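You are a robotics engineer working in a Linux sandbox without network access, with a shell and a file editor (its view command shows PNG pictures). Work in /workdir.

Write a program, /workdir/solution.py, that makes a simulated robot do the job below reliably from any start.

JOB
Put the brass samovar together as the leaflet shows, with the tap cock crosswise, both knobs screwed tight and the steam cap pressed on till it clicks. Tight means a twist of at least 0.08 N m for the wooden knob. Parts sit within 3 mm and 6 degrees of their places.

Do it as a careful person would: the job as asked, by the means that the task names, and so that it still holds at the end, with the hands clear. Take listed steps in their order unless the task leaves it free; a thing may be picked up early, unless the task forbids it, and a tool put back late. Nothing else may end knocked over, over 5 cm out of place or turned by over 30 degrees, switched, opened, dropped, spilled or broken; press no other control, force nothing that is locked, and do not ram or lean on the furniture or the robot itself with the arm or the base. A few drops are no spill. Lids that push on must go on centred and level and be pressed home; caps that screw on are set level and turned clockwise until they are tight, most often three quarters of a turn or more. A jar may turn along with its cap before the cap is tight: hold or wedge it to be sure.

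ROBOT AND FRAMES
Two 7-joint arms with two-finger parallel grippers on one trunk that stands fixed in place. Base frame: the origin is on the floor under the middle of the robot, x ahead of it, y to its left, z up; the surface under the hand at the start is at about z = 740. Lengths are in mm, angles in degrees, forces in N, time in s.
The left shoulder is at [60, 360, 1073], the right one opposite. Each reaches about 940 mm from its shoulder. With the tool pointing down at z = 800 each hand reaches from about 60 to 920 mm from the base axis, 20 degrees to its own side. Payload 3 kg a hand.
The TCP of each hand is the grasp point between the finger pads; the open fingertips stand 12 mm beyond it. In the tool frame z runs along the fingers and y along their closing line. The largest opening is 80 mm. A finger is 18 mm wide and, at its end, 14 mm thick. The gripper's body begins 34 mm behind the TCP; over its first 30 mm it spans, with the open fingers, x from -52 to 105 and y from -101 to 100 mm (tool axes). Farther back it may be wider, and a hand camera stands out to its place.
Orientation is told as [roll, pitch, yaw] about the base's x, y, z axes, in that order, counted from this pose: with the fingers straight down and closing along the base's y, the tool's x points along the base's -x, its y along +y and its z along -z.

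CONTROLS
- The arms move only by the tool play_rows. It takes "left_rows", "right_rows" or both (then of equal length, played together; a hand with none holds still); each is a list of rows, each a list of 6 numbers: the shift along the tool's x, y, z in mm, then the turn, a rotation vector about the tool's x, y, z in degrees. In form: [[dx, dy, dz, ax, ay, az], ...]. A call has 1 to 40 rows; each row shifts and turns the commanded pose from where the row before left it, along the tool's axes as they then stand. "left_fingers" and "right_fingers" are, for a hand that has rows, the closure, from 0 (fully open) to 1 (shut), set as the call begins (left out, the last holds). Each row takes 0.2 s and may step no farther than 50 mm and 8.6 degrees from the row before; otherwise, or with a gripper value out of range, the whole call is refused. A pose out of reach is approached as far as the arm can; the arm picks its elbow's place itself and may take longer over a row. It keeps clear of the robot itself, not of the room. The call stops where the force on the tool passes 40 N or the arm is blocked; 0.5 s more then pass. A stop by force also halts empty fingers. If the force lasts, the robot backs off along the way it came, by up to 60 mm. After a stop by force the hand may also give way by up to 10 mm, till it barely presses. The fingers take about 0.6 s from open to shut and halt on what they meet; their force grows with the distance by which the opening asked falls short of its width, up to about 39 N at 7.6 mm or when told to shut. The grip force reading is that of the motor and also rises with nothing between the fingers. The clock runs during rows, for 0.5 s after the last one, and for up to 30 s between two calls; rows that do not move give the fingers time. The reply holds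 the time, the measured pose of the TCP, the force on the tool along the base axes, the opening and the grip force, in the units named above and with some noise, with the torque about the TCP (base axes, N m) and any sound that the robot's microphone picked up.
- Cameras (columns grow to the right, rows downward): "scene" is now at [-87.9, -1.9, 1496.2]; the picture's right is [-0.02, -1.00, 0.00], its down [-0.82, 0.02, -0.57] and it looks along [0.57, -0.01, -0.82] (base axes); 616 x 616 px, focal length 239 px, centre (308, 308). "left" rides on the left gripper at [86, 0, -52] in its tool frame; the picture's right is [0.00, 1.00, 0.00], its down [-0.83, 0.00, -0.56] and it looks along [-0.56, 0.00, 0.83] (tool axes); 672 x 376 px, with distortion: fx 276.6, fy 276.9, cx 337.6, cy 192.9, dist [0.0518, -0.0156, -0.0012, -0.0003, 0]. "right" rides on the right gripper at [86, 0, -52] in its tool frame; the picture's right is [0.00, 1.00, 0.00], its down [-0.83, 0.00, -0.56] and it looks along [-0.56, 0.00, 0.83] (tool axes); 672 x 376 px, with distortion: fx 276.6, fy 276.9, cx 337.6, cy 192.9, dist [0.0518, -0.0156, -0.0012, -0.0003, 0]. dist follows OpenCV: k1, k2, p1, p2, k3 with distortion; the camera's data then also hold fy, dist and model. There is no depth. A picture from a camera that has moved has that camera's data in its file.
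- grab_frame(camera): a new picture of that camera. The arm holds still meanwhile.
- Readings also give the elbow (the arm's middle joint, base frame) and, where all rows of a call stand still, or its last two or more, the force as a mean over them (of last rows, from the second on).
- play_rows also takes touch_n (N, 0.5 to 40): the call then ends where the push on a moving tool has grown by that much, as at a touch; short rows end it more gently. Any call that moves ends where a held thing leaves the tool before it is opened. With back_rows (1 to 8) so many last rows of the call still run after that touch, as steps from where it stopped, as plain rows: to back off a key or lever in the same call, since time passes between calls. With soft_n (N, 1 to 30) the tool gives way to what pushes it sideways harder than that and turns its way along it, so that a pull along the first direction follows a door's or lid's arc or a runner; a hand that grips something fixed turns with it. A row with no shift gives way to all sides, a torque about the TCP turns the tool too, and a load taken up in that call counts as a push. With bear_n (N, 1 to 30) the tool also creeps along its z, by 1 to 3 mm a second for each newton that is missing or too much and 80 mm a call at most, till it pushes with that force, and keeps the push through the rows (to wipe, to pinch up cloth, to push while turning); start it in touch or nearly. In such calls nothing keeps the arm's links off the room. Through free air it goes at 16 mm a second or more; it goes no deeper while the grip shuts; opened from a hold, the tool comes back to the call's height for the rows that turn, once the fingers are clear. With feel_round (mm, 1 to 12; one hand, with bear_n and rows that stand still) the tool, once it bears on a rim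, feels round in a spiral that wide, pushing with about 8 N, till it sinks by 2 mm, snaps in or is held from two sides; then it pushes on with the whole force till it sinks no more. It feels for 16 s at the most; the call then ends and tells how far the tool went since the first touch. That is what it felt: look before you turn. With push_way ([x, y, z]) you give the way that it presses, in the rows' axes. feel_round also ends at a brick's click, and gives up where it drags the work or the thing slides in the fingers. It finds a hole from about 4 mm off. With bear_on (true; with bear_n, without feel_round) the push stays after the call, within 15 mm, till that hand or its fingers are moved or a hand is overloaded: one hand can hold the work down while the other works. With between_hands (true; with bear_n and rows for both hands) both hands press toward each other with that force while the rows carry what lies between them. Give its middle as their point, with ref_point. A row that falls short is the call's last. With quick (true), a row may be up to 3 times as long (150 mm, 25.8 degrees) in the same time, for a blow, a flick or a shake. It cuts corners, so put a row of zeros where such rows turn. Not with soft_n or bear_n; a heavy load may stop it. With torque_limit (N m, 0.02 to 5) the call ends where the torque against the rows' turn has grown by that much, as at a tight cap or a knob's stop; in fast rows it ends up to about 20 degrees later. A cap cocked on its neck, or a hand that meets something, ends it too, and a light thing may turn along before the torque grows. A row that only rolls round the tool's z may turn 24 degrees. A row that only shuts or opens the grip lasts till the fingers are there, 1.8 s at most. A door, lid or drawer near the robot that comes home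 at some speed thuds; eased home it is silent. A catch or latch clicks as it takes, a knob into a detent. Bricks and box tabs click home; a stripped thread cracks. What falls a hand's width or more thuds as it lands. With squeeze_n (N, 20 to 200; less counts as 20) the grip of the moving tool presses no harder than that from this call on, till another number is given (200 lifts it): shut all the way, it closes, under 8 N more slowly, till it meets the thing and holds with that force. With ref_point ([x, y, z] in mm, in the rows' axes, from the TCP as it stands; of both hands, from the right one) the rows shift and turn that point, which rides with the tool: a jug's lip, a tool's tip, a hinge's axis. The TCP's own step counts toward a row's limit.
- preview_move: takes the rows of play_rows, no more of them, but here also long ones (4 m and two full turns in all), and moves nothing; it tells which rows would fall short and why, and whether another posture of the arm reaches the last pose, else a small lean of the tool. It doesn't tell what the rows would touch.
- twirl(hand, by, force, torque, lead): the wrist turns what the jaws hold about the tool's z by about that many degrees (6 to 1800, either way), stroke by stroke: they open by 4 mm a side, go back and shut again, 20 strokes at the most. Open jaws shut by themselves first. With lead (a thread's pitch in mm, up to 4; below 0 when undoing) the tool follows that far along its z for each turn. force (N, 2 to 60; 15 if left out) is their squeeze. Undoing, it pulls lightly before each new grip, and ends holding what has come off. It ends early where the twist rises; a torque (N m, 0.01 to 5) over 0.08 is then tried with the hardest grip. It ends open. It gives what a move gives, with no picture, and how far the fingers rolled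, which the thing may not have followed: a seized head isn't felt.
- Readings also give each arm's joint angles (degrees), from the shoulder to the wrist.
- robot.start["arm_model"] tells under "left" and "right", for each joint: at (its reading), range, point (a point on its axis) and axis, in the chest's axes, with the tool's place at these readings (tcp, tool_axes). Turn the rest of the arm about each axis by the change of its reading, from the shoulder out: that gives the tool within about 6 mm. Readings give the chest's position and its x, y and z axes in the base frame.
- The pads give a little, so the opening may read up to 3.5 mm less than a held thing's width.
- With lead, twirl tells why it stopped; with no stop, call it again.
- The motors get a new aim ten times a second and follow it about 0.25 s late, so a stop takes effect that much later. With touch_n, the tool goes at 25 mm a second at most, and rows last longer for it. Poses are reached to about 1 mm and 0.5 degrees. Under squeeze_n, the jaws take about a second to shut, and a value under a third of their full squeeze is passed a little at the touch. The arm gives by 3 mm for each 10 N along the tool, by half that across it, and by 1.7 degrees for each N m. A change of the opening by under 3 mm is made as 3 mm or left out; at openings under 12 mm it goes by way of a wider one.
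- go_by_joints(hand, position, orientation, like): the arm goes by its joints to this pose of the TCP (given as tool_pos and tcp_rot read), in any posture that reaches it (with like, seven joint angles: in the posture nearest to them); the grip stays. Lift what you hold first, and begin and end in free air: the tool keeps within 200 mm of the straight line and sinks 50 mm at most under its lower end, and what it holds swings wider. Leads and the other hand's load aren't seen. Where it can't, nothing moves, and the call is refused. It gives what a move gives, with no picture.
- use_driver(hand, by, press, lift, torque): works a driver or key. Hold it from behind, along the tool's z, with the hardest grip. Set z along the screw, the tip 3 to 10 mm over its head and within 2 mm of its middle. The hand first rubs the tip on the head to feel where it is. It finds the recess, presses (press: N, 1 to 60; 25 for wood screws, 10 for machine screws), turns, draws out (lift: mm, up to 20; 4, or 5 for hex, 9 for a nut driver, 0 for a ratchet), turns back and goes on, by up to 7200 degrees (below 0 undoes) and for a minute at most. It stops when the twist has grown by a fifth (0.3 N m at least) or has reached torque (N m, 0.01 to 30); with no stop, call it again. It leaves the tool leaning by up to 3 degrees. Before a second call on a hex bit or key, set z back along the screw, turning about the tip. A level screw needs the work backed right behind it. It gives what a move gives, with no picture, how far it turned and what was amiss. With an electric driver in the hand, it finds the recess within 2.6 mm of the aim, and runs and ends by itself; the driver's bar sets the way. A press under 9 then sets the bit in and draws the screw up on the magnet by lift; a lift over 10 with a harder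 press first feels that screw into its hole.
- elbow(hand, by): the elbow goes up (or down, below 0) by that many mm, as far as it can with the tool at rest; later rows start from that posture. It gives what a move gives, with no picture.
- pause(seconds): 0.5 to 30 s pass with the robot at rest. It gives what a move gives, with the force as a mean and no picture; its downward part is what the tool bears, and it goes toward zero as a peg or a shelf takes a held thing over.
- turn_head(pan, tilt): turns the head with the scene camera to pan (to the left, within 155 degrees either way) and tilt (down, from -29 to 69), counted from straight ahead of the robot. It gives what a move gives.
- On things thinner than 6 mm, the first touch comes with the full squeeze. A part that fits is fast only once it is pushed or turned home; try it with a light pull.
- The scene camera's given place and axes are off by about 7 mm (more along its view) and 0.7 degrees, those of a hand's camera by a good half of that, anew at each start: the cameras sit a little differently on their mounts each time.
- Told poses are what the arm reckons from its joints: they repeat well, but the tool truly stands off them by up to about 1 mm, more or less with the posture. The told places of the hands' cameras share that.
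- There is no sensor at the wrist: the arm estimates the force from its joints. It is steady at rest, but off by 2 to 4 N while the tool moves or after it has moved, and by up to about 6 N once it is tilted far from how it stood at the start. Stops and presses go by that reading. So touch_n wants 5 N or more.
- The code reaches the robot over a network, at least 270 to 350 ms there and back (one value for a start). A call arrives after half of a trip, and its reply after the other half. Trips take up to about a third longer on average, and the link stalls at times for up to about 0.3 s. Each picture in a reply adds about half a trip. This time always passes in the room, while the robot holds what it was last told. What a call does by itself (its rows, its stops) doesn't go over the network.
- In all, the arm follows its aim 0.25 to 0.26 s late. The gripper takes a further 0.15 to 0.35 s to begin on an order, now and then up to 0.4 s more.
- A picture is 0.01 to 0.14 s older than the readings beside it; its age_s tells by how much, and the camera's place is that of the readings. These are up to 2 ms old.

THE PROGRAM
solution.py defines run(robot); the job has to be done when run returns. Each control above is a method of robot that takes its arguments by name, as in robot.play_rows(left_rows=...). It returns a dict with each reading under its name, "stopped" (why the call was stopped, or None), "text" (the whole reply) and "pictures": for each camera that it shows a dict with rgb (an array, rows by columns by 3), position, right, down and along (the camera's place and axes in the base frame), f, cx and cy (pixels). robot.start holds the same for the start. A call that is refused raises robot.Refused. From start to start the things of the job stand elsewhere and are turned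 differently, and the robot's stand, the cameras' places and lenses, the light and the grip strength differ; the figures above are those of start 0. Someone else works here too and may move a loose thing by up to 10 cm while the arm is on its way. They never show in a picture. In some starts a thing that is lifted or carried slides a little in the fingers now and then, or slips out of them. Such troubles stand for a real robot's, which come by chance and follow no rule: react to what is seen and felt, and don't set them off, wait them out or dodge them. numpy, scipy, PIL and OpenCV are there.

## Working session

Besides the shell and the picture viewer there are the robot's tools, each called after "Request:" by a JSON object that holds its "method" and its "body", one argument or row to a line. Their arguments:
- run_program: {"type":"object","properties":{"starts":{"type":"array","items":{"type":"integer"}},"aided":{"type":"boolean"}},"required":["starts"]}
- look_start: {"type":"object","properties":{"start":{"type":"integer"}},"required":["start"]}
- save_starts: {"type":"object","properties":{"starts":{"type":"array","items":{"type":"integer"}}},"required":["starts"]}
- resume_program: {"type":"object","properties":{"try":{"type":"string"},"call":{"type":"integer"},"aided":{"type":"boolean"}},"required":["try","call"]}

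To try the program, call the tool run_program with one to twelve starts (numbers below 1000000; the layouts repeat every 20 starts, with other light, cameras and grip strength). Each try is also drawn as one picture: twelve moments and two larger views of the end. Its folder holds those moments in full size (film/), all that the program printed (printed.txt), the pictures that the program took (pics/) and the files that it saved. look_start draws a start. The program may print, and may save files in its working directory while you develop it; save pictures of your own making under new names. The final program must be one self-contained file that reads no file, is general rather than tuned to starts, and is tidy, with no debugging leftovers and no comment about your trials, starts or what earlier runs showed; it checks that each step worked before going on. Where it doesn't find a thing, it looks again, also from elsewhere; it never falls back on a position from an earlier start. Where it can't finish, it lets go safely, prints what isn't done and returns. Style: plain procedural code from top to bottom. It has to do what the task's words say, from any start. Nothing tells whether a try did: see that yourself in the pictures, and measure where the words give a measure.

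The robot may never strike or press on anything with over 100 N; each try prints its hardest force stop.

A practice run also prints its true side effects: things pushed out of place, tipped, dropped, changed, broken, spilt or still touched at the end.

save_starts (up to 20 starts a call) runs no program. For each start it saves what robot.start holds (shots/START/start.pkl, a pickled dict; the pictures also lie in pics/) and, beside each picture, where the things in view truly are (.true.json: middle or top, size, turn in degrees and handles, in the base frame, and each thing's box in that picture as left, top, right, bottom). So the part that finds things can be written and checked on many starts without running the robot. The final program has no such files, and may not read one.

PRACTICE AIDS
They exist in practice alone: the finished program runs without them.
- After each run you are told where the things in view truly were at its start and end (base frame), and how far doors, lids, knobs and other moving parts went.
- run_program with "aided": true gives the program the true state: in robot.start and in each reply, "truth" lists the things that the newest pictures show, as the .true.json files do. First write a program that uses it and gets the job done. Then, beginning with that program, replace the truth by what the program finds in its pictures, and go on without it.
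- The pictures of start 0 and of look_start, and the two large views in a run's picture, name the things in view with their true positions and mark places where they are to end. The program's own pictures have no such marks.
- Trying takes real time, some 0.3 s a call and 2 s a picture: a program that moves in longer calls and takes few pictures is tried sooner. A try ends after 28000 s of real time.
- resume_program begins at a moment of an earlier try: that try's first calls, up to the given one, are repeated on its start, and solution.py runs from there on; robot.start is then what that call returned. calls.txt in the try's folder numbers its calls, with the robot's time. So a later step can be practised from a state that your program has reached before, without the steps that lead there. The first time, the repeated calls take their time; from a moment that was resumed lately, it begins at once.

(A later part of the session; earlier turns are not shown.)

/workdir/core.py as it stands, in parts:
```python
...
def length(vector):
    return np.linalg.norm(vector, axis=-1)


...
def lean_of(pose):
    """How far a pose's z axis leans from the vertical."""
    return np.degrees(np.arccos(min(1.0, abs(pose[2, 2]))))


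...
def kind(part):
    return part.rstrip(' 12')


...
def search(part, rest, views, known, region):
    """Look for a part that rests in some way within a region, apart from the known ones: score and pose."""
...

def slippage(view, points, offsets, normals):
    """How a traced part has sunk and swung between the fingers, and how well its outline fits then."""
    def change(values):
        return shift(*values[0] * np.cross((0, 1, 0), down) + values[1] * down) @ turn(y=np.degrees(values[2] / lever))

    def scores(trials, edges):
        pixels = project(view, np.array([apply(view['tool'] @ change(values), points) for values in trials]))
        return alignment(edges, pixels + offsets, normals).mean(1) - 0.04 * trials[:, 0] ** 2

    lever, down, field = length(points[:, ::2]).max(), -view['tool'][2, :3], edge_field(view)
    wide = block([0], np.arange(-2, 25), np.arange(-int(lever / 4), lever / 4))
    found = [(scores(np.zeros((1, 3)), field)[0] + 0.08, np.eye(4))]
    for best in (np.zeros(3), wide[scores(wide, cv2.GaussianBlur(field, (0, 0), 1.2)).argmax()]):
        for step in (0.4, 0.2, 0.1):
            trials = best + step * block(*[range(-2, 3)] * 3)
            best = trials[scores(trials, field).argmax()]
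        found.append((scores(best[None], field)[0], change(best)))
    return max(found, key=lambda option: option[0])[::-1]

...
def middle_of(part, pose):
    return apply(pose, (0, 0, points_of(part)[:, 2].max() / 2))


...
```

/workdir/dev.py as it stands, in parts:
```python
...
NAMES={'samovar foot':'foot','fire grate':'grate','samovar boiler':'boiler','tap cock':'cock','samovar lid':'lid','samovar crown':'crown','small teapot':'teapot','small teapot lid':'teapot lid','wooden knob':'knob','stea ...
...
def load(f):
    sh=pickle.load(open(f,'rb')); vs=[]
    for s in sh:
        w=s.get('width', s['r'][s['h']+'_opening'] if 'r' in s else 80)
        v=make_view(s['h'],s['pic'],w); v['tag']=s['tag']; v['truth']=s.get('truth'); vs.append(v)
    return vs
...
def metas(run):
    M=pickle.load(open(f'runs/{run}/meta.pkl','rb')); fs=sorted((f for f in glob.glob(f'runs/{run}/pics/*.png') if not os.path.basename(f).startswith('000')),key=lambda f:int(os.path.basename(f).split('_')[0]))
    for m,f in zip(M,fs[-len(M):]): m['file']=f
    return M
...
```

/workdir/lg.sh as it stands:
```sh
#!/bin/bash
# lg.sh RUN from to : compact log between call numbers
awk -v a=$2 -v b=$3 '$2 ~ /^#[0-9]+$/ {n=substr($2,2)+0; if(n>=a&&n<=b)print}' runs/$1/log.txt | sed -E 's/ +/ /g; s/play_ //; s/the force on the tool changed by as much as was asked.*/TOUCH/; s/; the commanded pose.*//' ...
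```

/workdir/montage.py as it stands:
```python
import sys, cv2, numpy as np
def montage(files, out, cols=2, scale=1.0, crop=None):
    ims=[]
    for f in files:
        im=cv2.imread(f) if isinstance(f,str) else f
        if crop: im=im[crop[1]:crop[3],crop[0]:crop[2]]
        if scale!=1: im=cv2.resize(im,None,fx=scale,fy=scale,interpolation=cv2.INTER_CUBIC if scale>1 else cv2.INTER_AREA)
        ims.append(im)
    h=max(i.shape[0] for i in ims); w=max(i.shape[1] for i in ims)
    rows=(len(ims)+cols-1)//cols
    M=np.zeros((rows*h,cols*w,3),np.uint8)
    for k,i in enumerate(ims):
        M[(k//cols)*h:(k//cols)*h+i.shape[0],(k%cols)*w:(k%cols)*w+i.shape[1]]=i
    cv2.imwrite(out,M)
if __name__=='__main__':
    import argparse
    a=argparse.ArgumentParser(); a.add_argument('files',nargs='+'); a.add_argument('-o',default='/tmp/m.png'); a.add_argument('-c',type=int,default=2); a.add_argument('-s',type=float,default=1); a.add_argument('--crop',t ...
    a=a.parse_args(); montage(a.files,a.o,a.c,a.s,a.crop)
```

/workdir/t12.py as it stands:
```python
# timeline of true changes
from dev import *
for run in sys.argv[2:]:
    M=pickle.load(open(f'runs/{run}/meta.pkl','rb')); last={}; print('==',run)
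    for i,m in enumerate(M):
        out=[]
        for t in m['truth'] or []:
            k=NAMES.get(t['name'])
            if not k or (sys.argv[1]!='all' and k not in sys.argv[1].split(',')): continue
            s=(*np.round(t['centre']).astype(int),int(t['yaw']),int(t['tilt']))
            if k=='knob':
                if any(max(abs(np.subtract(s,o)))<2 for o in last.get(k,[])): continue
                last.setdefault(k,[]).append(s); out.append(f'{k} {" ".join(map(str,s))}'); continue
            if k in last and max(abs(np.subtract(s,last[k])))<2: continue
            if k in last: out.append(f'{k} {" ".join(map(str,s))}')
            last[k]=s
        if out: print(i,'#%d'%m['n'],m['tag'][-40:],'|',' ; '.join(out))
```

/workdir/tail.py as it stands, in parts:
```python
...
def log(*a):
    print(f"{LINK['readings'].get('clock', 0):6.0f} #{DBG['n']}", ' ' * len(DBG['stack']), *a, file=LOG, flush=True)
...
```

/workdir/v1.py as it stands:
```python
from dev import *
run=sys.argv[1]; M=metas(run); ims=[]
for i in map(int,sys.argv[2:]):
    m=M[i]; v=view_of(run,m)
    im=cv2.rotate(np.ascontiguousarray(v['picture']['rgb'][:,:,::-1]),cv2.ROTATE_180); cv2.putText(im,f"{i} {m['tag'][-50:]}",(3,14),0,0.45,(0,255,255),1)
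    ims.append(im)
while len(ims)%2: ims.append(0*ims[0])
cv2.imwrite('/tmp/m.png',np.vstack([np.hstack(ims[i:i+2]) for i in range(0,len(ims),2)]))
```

View /tmp/m.png

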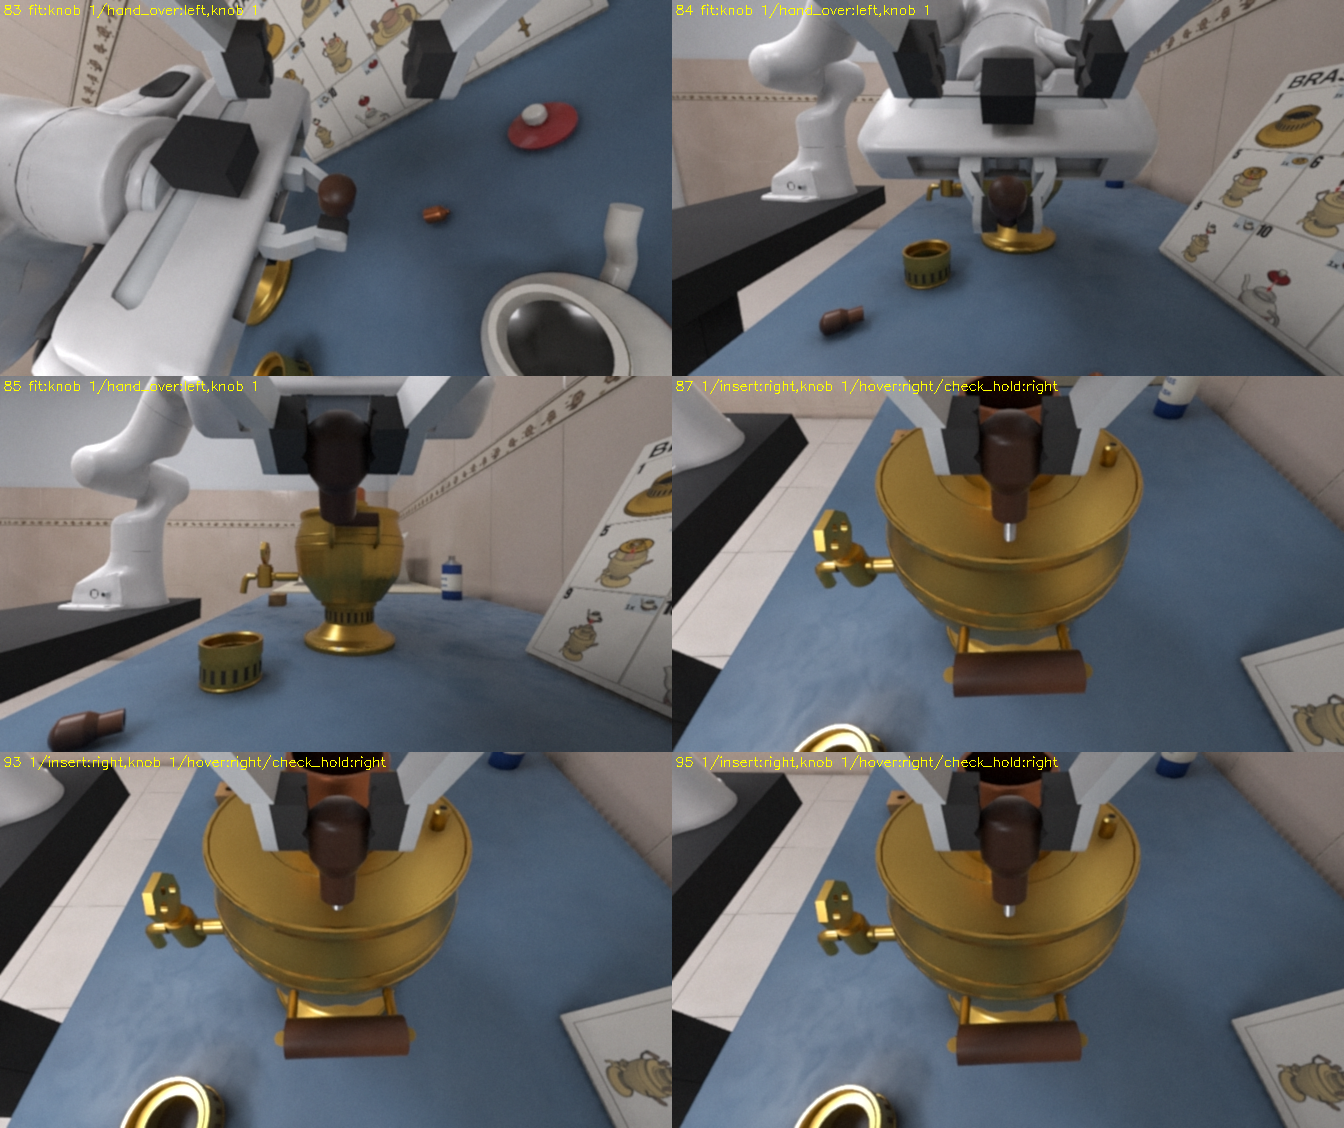

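```bash
cd /workdir && cat > t13.py <<'E'
# tracker results beside the true hold
from dev import *
import re
for run in sys.argv[1:]:
    M=pickle.load(open(f'runs/{run}/meta.pkl','rb')); L=open(f'runs/{run}/log.txt').read().split('\n'); n=0; nz=0
    for j,l in enumerate(L):
        if 'slippage' not in l: continue
        i=int(re.search(r'snap (\d+)',L[j-1]).group(1)); m=M[i]; h=m['h']; p,hold=m['HELD'][h]; n+=1
        first=m['TRACE'][h][0]; exp=m['tool']@first; mid=middle_of(p,exp)
        ts=[t for t in m['truth'] or [] if NAMES.get(t['name'])==kind(p)]
        t=min(ts,key=lambda t:length(t['centre']-mid)) if ts else None
        res=l.split('slippage')[1]
        zero='[0. 0. 0.] [0. 0. 0.]' in res
        dz=t['centre'][2]-mid[2] if t else 0
        if not zero or abs(dz)>1.6 or (t and abs(t['tilt']-lean_of(exp))>2.5) or float(res.split()[-1])<0.3:
            print(run[-3:],i,p,re.sub(r' +',' ',res),'| true dz %.1f tilt %s believed %.1f'%(dz,t and t['tilt'],lean_of(exp)))
    print(run,n)
E
python3 t13.py $(cd runs; ls -d 016*)
```

```text
016_start112 10
113 78 cock  51 [ 0.2 0. -0.1] [ 0. 10. 0.] 0.41 | true dz 0.7 tilt 1 believed 0.2
113 79 cock  51 [-0.1 0. 0.1] [ 0. 10.1 0. ] 0.50 | true dz 1.1 tilt 10 believed 9.7
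016_start113 10
114 61 cock  75 [-0.2 0. -0. ] [ 0. -3. 0.] 0.46 | true dz 1.1 tilt 3 believed 0.2
114 63 cock  75 [-0.1 0. -0.4] [ 0. -2.8 0. ] 0.45 | true dz 0.8 tilt 3 believed 0.2
114 64 cock  75 [-0.3 0. 0.1] [ 0. -2. 0.] 0.48 | true dz 0.3 tilt 1 believed 2.7
114 100 knob 1  43 [ 0. -0. 2.2] [0. 0.2 0. ] 0.58 | true dz -2.1 tilt 1 believed 0.2
114 101 knob 1  43 [ 0.3 -0. 1.8] [0. 0. 0.] 0.64 | true dz -1.6 tilt 1 believed 0.2
016_start114 16
115 19 teapot lid  53 [0. 0. 0.] [0. 0. 0.] 0.92 | true dz -1.9 tilt 0 believed 0.2
115 49 foot  79 [ 0.2 0. -0. ] [ 0. -0.2 0. ] 0.80 | true dz 0.1 tilt 0 believed 0.1
115 50 foot  79 [0.2 0. 0. ] [ 0. -0.3 0. ] 0.79 | true dz -0.5 tilt 0 believed 0.3
115 58 grate  68 [0.4 0. 0. ] [ 0. -0.5 0. ] 0.76 | true dz 0.9 tilt 0 believed 0.2
115 111 knob 2  20 [-0.2 -0. 0.8] [0. 0. 0.] 0.71 | true dz 0.1 tilt 0 believed 0.1
115 133 crown  87 [ 0.4 -0. 0.3] [ 0. -0.4 0. ] 0.62 | true dz 0.1 tilt 1 believed 0.1
115 143 teapot  203 [0.2 0. 2.1] [0. 0.1 0. ] 0.50 | true dz 0.7 tilt 0 believed 0.0
115 144 teapot  203 [0.2 0. 2.1] [0. 0.2 0. ] 0.50 | true dz 0.3 tilt 0 believed 0.0
115 166 teapot lid  55 [0. 0. 0.] [0. 0. 0.] 0.64 | true dz -2.0 tilt 0 believed 0.1
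016_start115 28
116 86 knob 1  16 [-0. -0. 1.1] [0. 4.8 0. ] 0.71 | true dz 0.9 tilt 11 believed 0.3
116 88 knob 1  16 [ 0.2 -0. 0.4] [ 0. -2.4 0. ] 0.79 | true dz 0.6 tilt 11 believed 0.3
116 89 knob 1  16 [0. 0. 0.] [0. 0. 0.] 0.82 | true dz 0.5 tilt 14 believed 2.5
116 92 knob 1  16 [0. 0. 0.] [0. 0. 0.] 0.70 | true dz 0.6 tilt 11 believed 0.1
116 93 knob 1  16 [ 0. -0. 3.4] [ 0. -0.2 0. ] 0.76 | true dz -2.5 tilt 11 believed 0.1
116 94 knob 1  16 [-0.3 -0. 3.5] [0. 1.1 0. ] 0.75 | true dz -2.4 tilt 11 believed 0.3
116 95 knob 1  16 [-0.1 -0. 5.2] [ 0. -5.6 0. ] 0.69 | true dz -2.3 tilt 10 believed 1.3
016_start116 22
117 77 knob 1  39 [0. 0. 0.] [0. 0. 0.] 0.68 | true dz 1.3 tilt 5 believed 0.4
117 78 knob 1  39 [0. 0. 0.] [0. 0. 0.] 0.75 | true dz 1.1 tilt 4 believed 0.2
117 89 knob 2  32 [ 0.1 -0. 1.8] [ 0. -2.6 0. ] 0.72 | true dz 0.7 tilt 6 believed 0.1
117 90 knob 2  32 [0. 0. 0.] [0. 0. 0.] 0.68 | true dz 1.4 tilt 8 believed 2.4
117 91 knob 2  32 [0. 0. 0.] [0. 0. 0.] 0.70 | true dz 0.7 tilt 6 believed 0.1
117 102 cap  27 [0. 0. 0.] [0. 0. 0.] 0.70 | true dz 2.0 tilt 7 believed 0.2
117 103 cap  27 [0. 0. 0.] [0. 0. 0.] 0.39 | true dz 1.0 tilt 7 believed 0.4
016_start117 25
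118 83 knob 1  29 [-0. -0. 0.4] [ 0. -0.9 0. ] 0.66 | true dz -1.3 tilt 0 believed 0.2
118 136 teapot lid  52 [-0.6 0. 0.7] [ 0. -0.7 0. ] 0.71 | true dz -0.4 tilt 0 believed 0.4
118 137 teapot lid  52 [-0.4 -0. 0.6] [ 0. -1.1 0. ] 0.67 | true dz -1.2 tilt 0 believed 0.3
016_start118 23
119 83 lid  80 [0. 0. 0.] [0. 0. 0.] 0.17 | true dz -252.3 tilt 0 believed 0.3
119 84 lid  80 [0. 0. 0.] [0. 0. 0.] 0.17 | true dz -222.9 tilt 0 believed 0.4
119 85 lid  80 [-0.1 -0.1 24.7] [ 0. -8.1 0. ] 0.20 | true dz -44.3 tilt 0 believed 0.3
119 86 lid  80 [-0.4 0.1 15. ] [ 0. -0.7 0. ] 0.40 | true dz -15.1 tilt 0 believed 0.4
119 87 lid  80 [-0.4 0.1 25.4] [ 0. -11.6 0. ] 0.31 | true dz -30.4 tilt 0 believed 0.8
119 88 lid  80 [-4.9 0.1 23.1] [ 0. -10.8 0. ] 0.19 | true dz -41.2 tilt 0 believed 12.0
119 115 knob 1  31 [-0.1 0. 0.6] [0. 0. 0.] 0.73 | true dz 0.9 tilt 1 believed 0.2
119 138 cap  13 [0. 0. 0.] [0. 0. 0.] 0.73 | true dz -0.3 tilt 6 believed 0.1
119 139 cap  13 [0. 0. 0.] [0. 0. 0.] 0.47 | true dz -0.5 tilt 6 believed 0.2
016_start119 27
120 86 knob 1  40 [0. 0. 0.] [0. 0. 0.] 0.65 | true dz 2.4 tilt 0 believed 0.1
120 87 knob 1  40 [0. 0. 0.] [0. 0. 0.] 0.74 | true dz 1.7 tilt 0 believed 0.1
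016_start120 18
121 131 cap  16 [-0.1 -0. 0.6] [ 0. -4. 0.] 0.63 | true dz 0.0 tilt 5 believed 0.1
121 132 cap  16 [-0.5 0. 7.5] [ 0. 12.7 0. ] 0.44 | true dz -0.0 tilt 2 believed 3.9
121 133 cap  16 [0.1 0. 0.2] [0. 9.8 0. ] 0.51 | true dz -0.3 tilt 18 believed 12.6
121 134 cap  16 [-0.4 -0. -2.4] [ 0. -14.2 0. ] 0.43 | true dz 0.3 tilt 15 believed 10.0
121 137 cap  16 [-0.4 0. 0.7] [ 0. -4. 0.] 0.53 | true dz -0.4 tilt 7 believed 14.1
121 138 cap  16 [-0.5 -0. 7.4] [ 0. 16.6 0. ] 0.40 | true dz -0.1 tilt 4 believed 4.0
121 139 cap  16 [0.2 0. 1.5] [ 0. -16.9 0. ] 0.48 | true dz -2.1 tilt 21 believed 16.6
121 140 cap  16 [-6.4 0.1 20.9] [ 0. 11.3 0. ] 0.43 | true dz -2.2 tilt 12 believed 16.9
121 141 cap  16 [1.2 0. 5.5] [ 0. -4.2 0. ] 0.65 | true dz -5.7 tilt 16 believed 11.3
121 142 cap  16 [-0.6 -0. 6.2] [0. 0. 0.] 0.67 | true dz -5.8 tilt 1 believed 4.2
121 143 cap  16 [-0.1 -0. 6.1] [ 0. -1.6 0. ] 0.67 | true dz -6.2 tilt 5 believed 0.0
121 144 cap  16 [-0.3 0. 6.1] [ 0. -0.5 0. ] 0.67 | true dz -5.9 tilt 4 believed 1.4
016_start121 30
122 29 teapot lid  55 [0. 0. 0.] [0. 0. 0.] 0.86 | true dz -2.2 tilt 0 believed 0.1
122 30 teapot lid  55 [0. 0. 0.] [0. 0. 0.] 0.89 | true dz -1.9 tilt 0 believed 0.2
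122 143 teapot lid  53 [0. 0. 0.] [0. 0. 0.] 0.69 | true dz -2.2 tilt 0 believed 0.2
122 144 teapot lid  53 [0.2 0. 0.5] [ 0. -5. 0.] 0.57 | true dz -1.5 tilt 0 believed 0.1
122 146 teapot lid  53 [0.2 0. 0.5] [ 0. -5. 0.] 0.57 | true dz -1.9 tilt 0 believed 0.2
016_start122 24
016_start123 14
```

```bash
cd /workdir && ./lg.sh 016_start119 255 282; python3 t12.py lid 016_start119 | head -12;  python3 v1.py 016_start119 81 82 83 84 85 86
```

```text
 575 #255 . r 19 {'right_fingers': 0.0} <480.6 -421.0 838.7 y81.8 l0.1> F [-2.3 -0.9 -0.2] o 80.0 j [110, -124, 113] 90 
 575 #256 snap 79 right
 575 #256 >untwist right
 577 #257 . r 3 <481.5 -421.0 859.2 y81.8 l0.1> F [-2.2 0.2 1.9] o 80.0 j [102, -114, 106] 90 
 581 #258 . go_by r 0 {'position': [481.0, -420.7, 859.6], 'orientation': [0.1, -0.1, -98.2], 'like': [-8.246084020462405, 0.0, 0.0, 151.0, 0.0, 26.2, 90.01780459680322]} <481.9 -420.7 859.2 y81.8 l0.5> F [ 0.5
 587 #259 . r 25 {'right_fingers': 0.0} <479.7 -420.5 838.8 y-98.0 l0.2> F [-1. -1.1 1.9] o 80.0 j [-18, 10, -88] -90 
 587 #260 snap 80 right
 587 #260 >identify lid (view view) {..} arr(225, 390) <480.0 -420.0 740.0 y90.0 l0.0>
 587 #260 refine 2 lid 0.48 <480.5 -420.5 739.2 y0.0 l0.0> d[-0.4 -0.5 -0.8]
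 587 #260 refine 2 lid 0.55 <480.3 -420.5 739.5 y90.0 l0.0> d[ 0.3 -0.5 -0.5]
 587 #260 <identify (<480.3 -420.5 740.0 y90.0 l0.0> 0.61)
 587 #260 >turn_lid <480.3 -420.5 740.0 y90.0 l0.0> {..} (view view)
 587 #260 refine 2 ('stud',) lid 0.28 <480.3 -420.5 740.0 y90.4 l0.0> d[0. 0. 0.]
 587 #260 <turn_lid <480.3 -420.5 740.0 y90.4 l0.0>
 587 #260 >pick right lid <0.0 0.0 29.0 y75.0 l0.0> 55.60
 592 #261 . r 15 {'right_fingers': 0.14250000000000007} <479.8 -420.6 824.6 y165.4 l0.3> F [ 1.2 -1.8 3. ] o 69.0 j [-7, -1, 5] 6 
 592 #262 snap 81 right
 592 #262 refine 1 lid 0.74 <479.6 -420.4 740.2 y90.4 l0.0> d[-0.6 0.1 0.2]
 596 #263 . r 12 {'touch_n': 8} <480.6 -420.9 773.6 y165.3 l0.6> F [ 1.2 -0.6 4. ] o 69.0 j [-8, 0, 4] 6 
 597 #264 . r 2 <480.3 -420.5 769.8 y165.3 l0.6> F [ 0.7 -0.5 2.6] o 69.0 j [-8, 0, 4] 6 
 598 #265 . r 2 <480.3 -420.0 769.4 y165.1 l0.1> F [ 0.8 -1.7 1.5] o 69.0 j [-7, -1, 5] 7 
 600 #266 . r 2 {'right_fingers': 1.0} <480.4 -419.9 768.9 y165.2 l0.0> F [-0.2 0.7 0.3] o 55.2 j [-7, -1, 5] 7 {'stopped': 'stopped in row 1 (right hand): the force on the tool passed its limit at 40 N (the re
 600 #267 snap 82 right
 600 #267 refine 1 lid 0.56 <479.6 -420.0 740.2 y90.3 l0.5> d[-0.5 0.4 0.2]
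 602 #268 . r 4 <479.7 -420.8 794.0 y165.3 l0.1> F [-0.8 0.1 -0.3] o 55.5 j [-7, -1, 5] 6 {'stops so far': '1, the hardest at 40 N'} 
 602 #268 >insert right lid <582.3 -0.7 913.0 y-179.8 l0.0>
 602 #268 >hover right <582.3 -0.7 913.0 y-179.8 l0.0> 45
 610 #269 . r 33 <582.3 -0.2 1020.8 y-104.8 l0.4> F [ 0.7 -0.2 1. ] o 55.5 j [18, 18, -36] -41 {'stops so far': '1, the hardest at 40 N'} 
 610 #270 snap 83 right
 610 #270 slippage 80 [0. 0. 0.] [0. 0. 0.] 0.17
 613 #271 . r 9 {'touch_n': 7} <582.5 -0.2 991.5 y-104.9 l0.3> F [ 0.4 -0.8 2.2] o 55.5 j [18, 18, -36] -41 {'stops so far': '1, the hardest at 40 N'} 
 614 #272 . r 2 <582.7 -0.7 991.5 y-104.9 l0.4> F [ 0.5 -0.4 1.4] o 55.5 j [18, 18, -36] -41 {'stops so far': '1, the hardest at 40 N'} 
 615 #273 . r 2 <582.6 -0.7 991.5 y-104.9 l0.4> F [ 0.6 -0.5 1.2] o 55.5 j [18, 18, -36] -41 {'stops so far': '1, the hardest at 40 N'} 
 615 #274 snap 84 right
 615 #274 slippage 80 [0. 0. 0.] [0. 0. 0.] 0.17
 617 #275 . r 2 <582.6 -0.5 991.5 y-104.4 l0.3> F [ 0.3 -1.5 1.8] o 55.5 j [18, 18, -36] -41 {'stops so far': '1, the hardest at 40 N'} 
 618 #276 . r 2 <582.8 -0.5 992.5 y-104.4 l0.3> F [ 1.1 -0.4 1.6] o 55.5 j [18, 18, -36] -41 {'stops so far': '1, the hardest at 40 N'} 
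 619 #277 . r 2 <582.4 -0.7 992.4 y-104.7 l0.1> F [-0.6 0.2 1. ] o 55.5 j [18, 18, -36] -41 {'stops so far': '1, the hardest at 40 N'} 
 619 #277 >lower right <582.3 -0.7 913.0 y-179.8 l0.0> 6
 626 #278 . r 30 {'touch_n': 6} <582.4 -0.9 936.2 y-104.7 l0.1> F [ 0.6 -1.7 2.3] o 55.5 j [19, 17, -35] -41 {'stops so far': '1, the hardest at 40 N'} 
 626 #278 <lower -5.82
 626 #278 !TROUBLE there is nothing under the lid
 626 #278 !TROUBLE there is nothing under the lid
 626 #278 >let_go
 628 #279 . pause r 0 {'seconds': 1.5} <582.4 -0.9 936.3 y-104.7 l0.1> F [ 0.6 -1.7 2.3] o 55.5 j [19, 17, -35] -41 {'stops so far': '1, the hardest at 40 N'} 
 631 #280 . r 7 <582.3 -0.9 986.3 y-104.7 l0.1> F [ 0.7 -0.9 0.3] o 55.5 j [18, 18, -36] -41 {'stops so far': '1, the hardest at 40 N'} 
 631 #280 >set_down right <480.0 -420.0 740.0 y30.0 l0.0>
 631 #280 >hover right <480.0 -420.0 740.0 y30.0 l0.0> 10
 639 #281 . r 34 <479.7 -419.8 813.4 y105.1 l0.4> F [-0.5 -0.7 0.2] o 55.5 j [-7, -1, 66] 67 {'stops so far': '1, the hardest at 40 N'} 
 639 #282 snap 85 right
 639 #282 slippage 80 [-0.1 -0.1 24.7] [ 0. -8.1 0. ] 0.20
== 016_start119
18 #47 _down:right/hover:right/check_hold:right | lid 479 -421 800 -179 0
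19 #50 _down:right/hover:right/check_hold:right | lid 479 -421 769 -179 0
20 #55 ite:/move_aside:crown/locate:right,crown | lid 480 -420 754 -179 0
103 #333 t:right,lid/hover:right/check_hold:right | lid 581 -1 1008 -89 0
104 #336 t:right,lid/hover:right/check_hold:right | lid 581 -1 978 -89 0
105 #341 fit:lid/sits_right:right,lid | lid 582 -1 927 -89 0
118 #405 fit:knob 1/sits_right:right,knob 1 | lid 582 -1 927 -91 0
```

View /tmp/m.png

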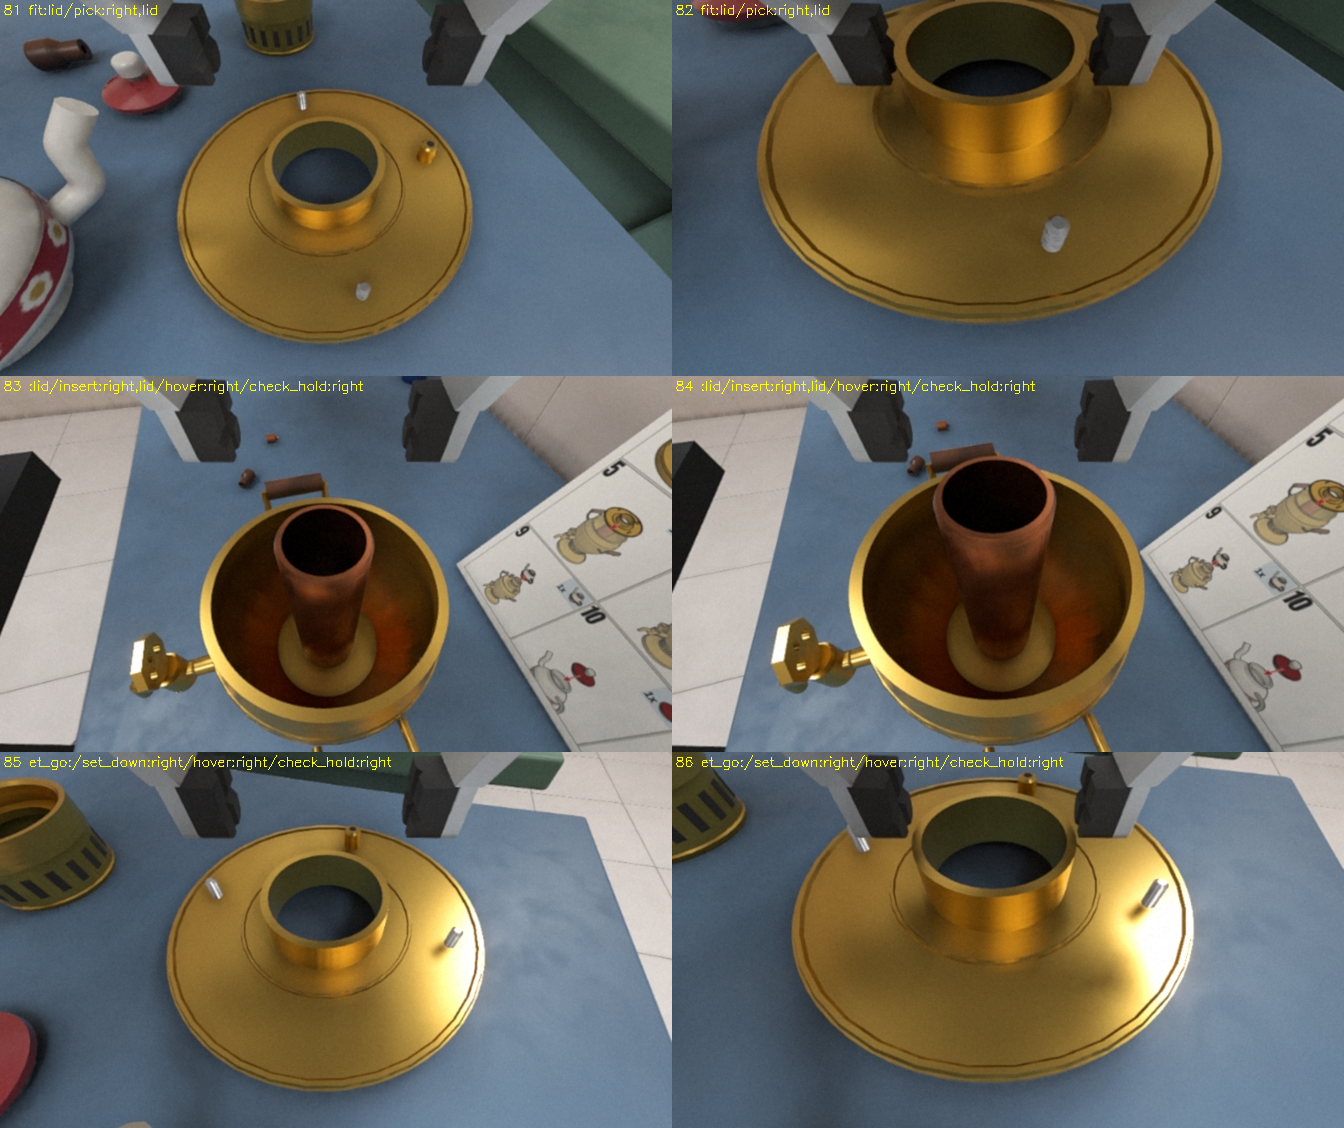

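```bash
cd /workdir && grep -h "passed its limit" runs/016_*/log.txt runs/015_*/log.txt | sed -E 's/ +/ /g' | cut -c1-520; grep -l "passed its limit" runs/016_*/log.txt; ./lg.sh 016_start115 505 520; ./lg.sh 016_start114 58 70
```

```text
 1151 #437 . play_ r 2 {'right_fingers': 1.0} <605.1 -420.2 775.0 y-153.2 l0.2> F [-0.1 -1.2 1.5] o 13.0 j [-10, 3, -30] -33 {'stopped': 'stopped in row 2 (right hand): the force on the tool passed its limit at 49 N (the readings are from after the stop); the commanded pose is now the measured one', 'stops so far': '1, the hardest at 49 N', 'stopped in row 2 (right hand)': 'the force on the tool passed its limit at 49 N (the readings are from after the stop); the commanded pose is now the measured one'} 
 1310 #511 . play_ r 2 {'right_fingers': 1.0} <606.9 -422.1 775.1 y-150.3 l0.4> F [-1.1 1.6 0.4] o 13.2 j [-17, 9, -29] -36 {'stopped': 'stopped in row 1 (right hand): the force on the tool passed its limit at 64 N (the readings are from after the stop); the commanded pose is now the measured one', 'stops so far': '2, the hardest at 64 N', 'stopped in row 1 (right hand)': 'the force on the tool passed its limit at 64 N (the readings are from after the stop); the commanded pose is now the measured one'} 
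 1519 #514 . play_ r 2 {'right_fingers': 1.0} <641.3 -459.4 766.5 y180.0 l0.1> F [0.5 0.6 0.1] o 21.0 j [-14, 4, -6] -10 {'stopped': 'stopped in row 1 (right hand): the force on the tool passed its limit at 40 N (the readings are from after the stop); the commanded pose is now the measured one', 'stops so far': '1, the hardest at 40 N', 'stopped in row 1 (right hand)': 'the force on the tool passed its limit at 40 N (the readings are from after the stop); the commanded pose is now the measured one'} 
 600 #266 . play_ r 2 {'right_fingers': 1.0} <480.4 -419.9 768.9 y165.2 l0.0> F [-0.2 0.7 0.3] o 55.2 j [-7, -1, 5] 7 {'stopped': 'stopped in row 1 (right hand): the force on the tool passed its limit at 40 N (the readings are from after the stop); the commanded pose is now the measured one', 'stops so far': '1, the hardest at 40 N', 'stopped in row 1 (right hand)': 'the force on the tool passed its limit at 40 N (the readings are from after the stop); the commanded pose is now the measured one'} 
 1468 #491 . play_ l 2 {'left_fingers': 1.0} <639.6 339.5 768.0 y-180.0 l0.1> F [-0.6 1.2 1. ] o 14.7 j [22, -19, -15] 2 {'stopped': 'stopped in row 1 (left hand): the force on the tool passed its limit at 40 N (the readings are from after the stop); the commanded pose is now the measured one', 'stops so far': '1, the hardest at 40 N', 'stopped in row 1 (left hand)': 'the force on the tool passed its limit at 40 N (the readings are from after the stop); the commanded pose is now the measured one'} 
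runs/016_start114/log.txt
runs/016_start115/log.txt
runs/016_start119/log.txt
runs/016_start122/log.txt
 1496 #505 snap 148 right
 1496 #505 refine 2 teapot 0.76 <619.9 -21.1 971.6 y-174.1 l0.0> d[ 0.4 -0.5 -0.4]
 1496 #505 <find_seat <619.9 -21.1 1038.5 y-174.1 l0.0>
 1496 #505 >locate right teapot lid
 1502 #506 . r 20 {'right_fingers': 0.0} <640.0 -458.3 839.0 y80.2 l0.1> F [-1. -0.2 0.2] o 79.5 j [2, -12, 84] 90 
 1502 #507 snap 149 right
 1508 #508 . r 24 {'right_fingers': 0.0} <640.0 -458.1 840.1 y-99.7 l0.0> F [-0.4 -0.8 -0.3] o 79.5 j [-30, 20, -79] -90 
 1508 #509 snap 150 right
 1508 #509 >identify teapot lid (view view) {..} arr(225, 390) <640.6 -458.8 740.0 y0.0 l0.0>
 1508 #509 refine 2 teapot lid 0.92 <641.1 -459.3 740.4 y0.0 l0.0> d[0.2 0.7 0.4]
 1508 #509 refine 2 teapot lid 0.92 <641.1 -459.3 740.4 y0.0 l0.0> d[ 0.4 -0.5 0.4]
 1508 #509 <identify (<641.1 -459.3 740.0 y0.0 l0.0> 0.98)
 1508 #509 >pick right teapot lid <0.0 0.0 26.0 y180.0 l0.0> 15
 1512 #510 . r 13 {'right_fingers': 0.65} <640.9 -459.4 820.9 y180.0 l0.1> F [-0.3 0.5 -0.7] o 27.5 j [-15, 5, -7] -10 
 1512 #511 snap 151 right
 1512 #511 refine 1 teapot lid 0.80 <641.0 -459.2 740.7 y0.0 l0.0> d[-0.1 0.2 0.7]
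 1516 #512 . r 12 {'touch_n': 8} <641.1 -459.7 769.4 y180.0 l0.1> F [-0.6 0.7 -0.9] o 27.5 j [-14, 4, -6] -10 
 1517 #513 . r 2 <641.1 -459.6 766.2 y180.0 l0.1> F [-0.5 1.4 -0.3] o 27.5 j [-14, 4, -6] -10 
 1519 #514 . r 2 {'right_fingers': 1.0} <641.3 -459.4 766.5 y180.0 l0.1> F [0.5 0.6 0.1] o 21.0 j [-14, 4, -6] -10 {'stopped': 'stopped in row 1 (right hand): the force on the tool passed its limit at 40 N (the
 1520 #515 . r 2 {'right_fingers': 0.65} <641.3 -459.4 766.5 y180.0 l0.1> F [0.5 0.6 0. ] o 28.0 j [-14, 4, -6] -10 {'stops so far': '1, the hardest at 40 N'} 
 1522 #516 . r 7 <641.1 -459.2 817.7 y180.0 l0.2> F [-0.9 -0.1 -0.7] o 28.0 j [-14, 5, -7] -10 {'stops so far': '1, the hardest at 40 N'} 
 1522 #516 !TROUBLE the right hand did not get the teapot lid
 1522 #516 !TROUBLE the right hand did not get the teapot lid
 1522 #516 >let_go
 1525 #517 . pause r 0 {'seconds': 1.5} <641.1 -459.2 817.5 y180.0 l0.1> F [-0.9 -0.1 -0.7] o 28.0 j [-14, 5, -7] -10 {'stops so far': '1, the hardest at 40 N'} 
 1527 #518 . r 7 <641.0 -459.8 867.5 y180.0 l0.2> F [-0.6 0.2 -1.3] o 28.0 j [-15, 5, -8] -10 {'stops so far': '1, the hardest at 40 N'} 
 1530 #519 . r 12 {'right_fingers': 0.0} <429.8 -520.2 1079.6 y180.0 l0.2> F [-1.3 -0.9 -0.3] o 80.0 j [-21, -2, -22] -23 {'stops so far': '1, the hardest at 40 N'} 
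 1530 #519 >take_stock
 1534 #520 . l 12 {'left_fingers': 0.0} <430.4 129.8 1089.0 y-179.9 l10.1> F [-0.5 -0.1 2.4] o 80.0 j [20, 9, 26] 29 {'stops so far': '1, the hardest at 40 N'} 
 143 #58 snap 22 right
 143 #58 refine 1 knob 1 0.82 <533.8 -78.2 751.6 y-100.0 l88.0> d[-0.2 -0.6 0.5]
 146 #59 . r 12 {'touch_n': 8} <537.3 -60.1 757.7 y-99.9 l0.0> F [ 1.2 -0.8 0.9] o 32.9 j [31, 1, -47] -48 
 148 #60 . r 2 <537.3 -61.2 752.7 y-99.9 l0.1> F [0.9 0.6 1.8] o 32.9 j [31, 1, -47] -48 
 149 #61 . r 2 <537.2 -59.9 752.7 y-99.9 l0.0> F [0.5 0.7 1.4] o 32.9 j [31, 1, -47] -48 
 150 #62 . r 2 <537.0 -60.4 753.1 y-99.9 l0.0> F [0.7 0.1 1. ] o 32.9 j [31, 1, -47] -48 
 152 #63 . r 2 {'right_fingers': 1.0} <537.2 -60.5 753.2 y-99.9 l0.0> F [0.7 0. 1. ] o 19.2 j [31, 1, -47] -48 
 153 #64 . r 4 <536.6 -60.5 778.9 y-99.9 l0.0> F [ 1. -0.4 -0.1] o 19.2 j [31, 1, -47] -48 
 153 #64 >set_down right <441.0 -460.0 751.2 y180.0 l88.0>
 153 #64 >hover right <441.0 -460.0 751.2 y180.0 l88.0> 10
 160 #65 . r 27 <457.9 -460.4 797.6 y-179.9 l0.2> F [-0.6 -0.1 0.2] o 19.2 j [10, -20, -28] -14 
 161 #66 . r 9 {'touch_n': 7} <458.4 -459.9 782.2 y-179.9 l0.2> F [1. 0.1 2.9] o 0.0 j [7, -16, -31] -14 {'stopped': 'stopped in row 5 (right hand): the held thing left the tool
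 161 #66 !TROUBLE the knob 1 met something above its place
 161 #66 !TROUBLE the knob 1 met something above its place
 161 #66 !TROUBLE the knob 1 met something above its place
 161 #66 !TROUBLE the knob 1 met something above its place
 161 #66 >let_go
 164 #67 . pause r 0 {'seconds': 1.5} <458.4 -459.9 782.3 y-179.9 l0.2> F [0.5 0. 2.4] o 0.0 j [7, -16, -31] -14 
 166 #68 . r 7 <458.0 -459.6 832.3 y-179.9 l0.2> F [ 0. 0.2 -1.6] o 0.0 j [14, -26, -21] -14 
 169 #69 . r 9 {'right_fingers': 0.0} <429.9 -520.1 1080.0 y-179.8 l0.1> F [1.1 1.1 1.5] o 79.9 j [8, -29, -11] -24 
 169 #69 >take_stock
 172 #70 . l 12 {'left_fingers': 0.0} <430.0 130.1 1075.0 y180.0 l10.1> F [-1.4 -0.7 0. ] o 79.9 j [19, 10, 26] 29 
```

```bash
cd /workdir && grep -n -B12 "passed its limit" runs/016_start122/log.txt | sed -E 's/ +/ /g' | cut -c1-200;  grep -n -A6 "passed its limit" runs/016_start122/log.txt | sed -E 's/ +/ /g' | cut -c1-200; grep -n -B6 "passed its limit" runs/016_start114/log.txt | sed -E 's/ +/ /g' | cut -c1-200
```

```text
1105- 1458 #486 snap 140 left
1106- 1458 #486 >identify teapot lid (view view) {..} arr(225, 390) <640.0 340.0 740.0 y0.0 l0.0>
1107- 1458 #486 search teapot lid (0.56 <638.6 340.0 740.0 y0.0 l0.0>)
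1108- 1458 #486 refine 2 teapot lid 0.92 <639.3 339.6 741.3 y0.0 l0.0> d[ 0.7 -0.4 1.3]
1109- 1458 #486 refine 2 teapot lid 0.92 <639.3 339.6 741.3 y0.0 l0.0> d[-0.7 -0.4 1.3]
1110- 1458 #486 <identify (<639.3 339.6 740.0 y0.0 l0.0> 0.98)
1111- 1458 #486 >pick left teapot lid <0.0 0.0 26.0 y180.0 l0.0> 15
1112- 1462 #487 . play_ l 14 {'left_fingers': 0.65} <639.3 340.0 820.7 y-180.0 l0.2> F [ 0.3 0.2 -0.7] o 27.9 j [25, -23, -12] 2 
1113- 1462 #488 snap 141 left
1114- 1462 #488 refine 1 teapot lid 0.87 <640.0 339.4 740.6 y0.0 l0.0> d[ 0.7 -0.3 0.6]
1115- 1466 #489 . play_ l 12 {'touch_n': 8} <639.2 339.7 770.2 y-180.0 l0.1> F [0.7 0.9 0. ] o 27.9 j [22, -19, -15] 2 
1116- 1467 #490 . play_ l 2 <639.2 339.6 766.3 y-180.0 l0.1> F [1.5 2. 0.7] o 27.9 j [22, -19, -15] 2 
1117: 1468 #491 . play_ l 2 {'left_fingers': 1.0} <639.6 339.5 768.0 y-180.0 l0.1> F [-0.6 1.2 1. ] o 14.7 j [22, -19, -15] 2 {'stopped': 'stopped in row 1 (left hand): the force on the tool passed it
1117: 1468 #491 . play_ l 2 {'left_fingers': 1.0} <639.6 339.5 768.0 y-180.0 l0.1> F [-0.6 1.2 1. ] o 14.7 j [22, -19, -15] 2 {'stopped': 'stopped in row 1 (left hand): the force on the tool passed it
1118- 1468 #492 snap 142 left
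1119- 1468 #492 refine 1 teapot lid 0.51 <639.6 339.0 740.2 y-0.0 l0.3> d[ 0.4 -0.1 -1.6]
1120- 1471 #493 . play_ l 4 <639.2 339.5 790.7 y-180.0 l0.1> F [-1. -0.5 -2.9] o 14.7 j [23, -20, -14] 2 {'stops so far': '1, the hardest at 40 N'} 
1121- 1471 #493 >insert left teapot lid <580.1 -0.3 1038.5 y-26.2 l0.0>
1122- 1471 #493 >hover left <580.1 -0.3 1038.5 y-26.2 l0.0> 6
1123- 1478 #494 . play_ l 31 <579.1 -0.0 1105.0 y153.9 l0.1> F [ 0.2 0.2 -1.8] o 14.7 j [48, -15, 6] 9 {'stops so far': '1, the hardest at 40 N'} 
1076- 1141 #432 >pick right knob 2 <0.0 0.0 31.0 y-150.0 l0.0> 19.20
1077- 1145 #433 . play_ r 10 {'right_fingers': 0.5974999999999999} <604.4 -420.3 825.7 y-153.7 l0.2> F [-1.5 0.2 1.9] o 32.4 j [-11, 4, -30] -33 
1078- 1145 #434 snap 143 right
1079- 1145 #434 refine 1 knob 2 0.30 <604.0 -420.7 740.5 y-3.5 l0.0> d[-0.4 -0.7 0.5]
1080- 1148 #435 . play_ r 12 {'touch_n': 8} <604.2 -419.9 774.7 y-153.7 l0.1> F [-0.2 0.6 1. ] o 32.4 j [-10, 3, -30] -33 
1081- 1150 #436 . play_ r 2 <604.4 -419.9 771.0 y-153.7 l0.1> F [0.1 0. 3. ] o 32.4 j [-10, 3, -29] -33 
1082: 1151 #437 . play_ r 2 {'right_fingers': 1.0} <605.1 -420.2 775.0 y-153.2 l0.2> F [-0.1 -1.2 1.5] o 13.0 j [-10, 3, -30] -33 {'stopped': 'stopped in row 2 (right hand): the force on the tool pass
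--
1252- 1299 #506 >pick right knob 2 <0.0 0.0 31.0 y-150.0 l0.0> 19.20
1253- 1303 #507 . play_ r 9 {'right_fingers': 0.5974999999999999} <605.9 -422.6 826.0 y-150.3 l0.3> F [-0.4 -1.6 1.3] o 32.6 j [-18, 11, -30] -36 {'stops so far': '1, the hardest at 49 N'} 
1254- 1303 #508 snap 169 right
1255- 1303 #508 refine 1 knob 2 0.21 <605.5 -422.5 739.9 y-0.2 l0.0> d[ 0. 0. -0.1]
1256- 1307 #509 . play_ r 12 {'touch_n': 8} <605.6 -421.9 775.6 y-150.3 l0.2> F [-0.7 0. 2.6] o 32.6 j [-17, 9, -29] -36 {'stops so far': '1, the hardest at 49 N'} 
1257- 1308 #510 . play_ r 2 <605.6 -422.3 771.2 y-150.3 l0.2> F [-0.2 0. 1.1] o 32.6 j [-16, 9, -28] -36 {'stops so far': '1, the hardest at 49 N'} 
1258: 1310 #511 . play_ r 2 {'right_fingers': 1.0} <606.9 -422.1 775.1 y-150.3 l0.4> F [-1.1 1.6 0.4] o 13.2 j [-17, 9, -29] -36 {'stopped': 'stopped in row 1 (right hand): the force on the tool passe
```

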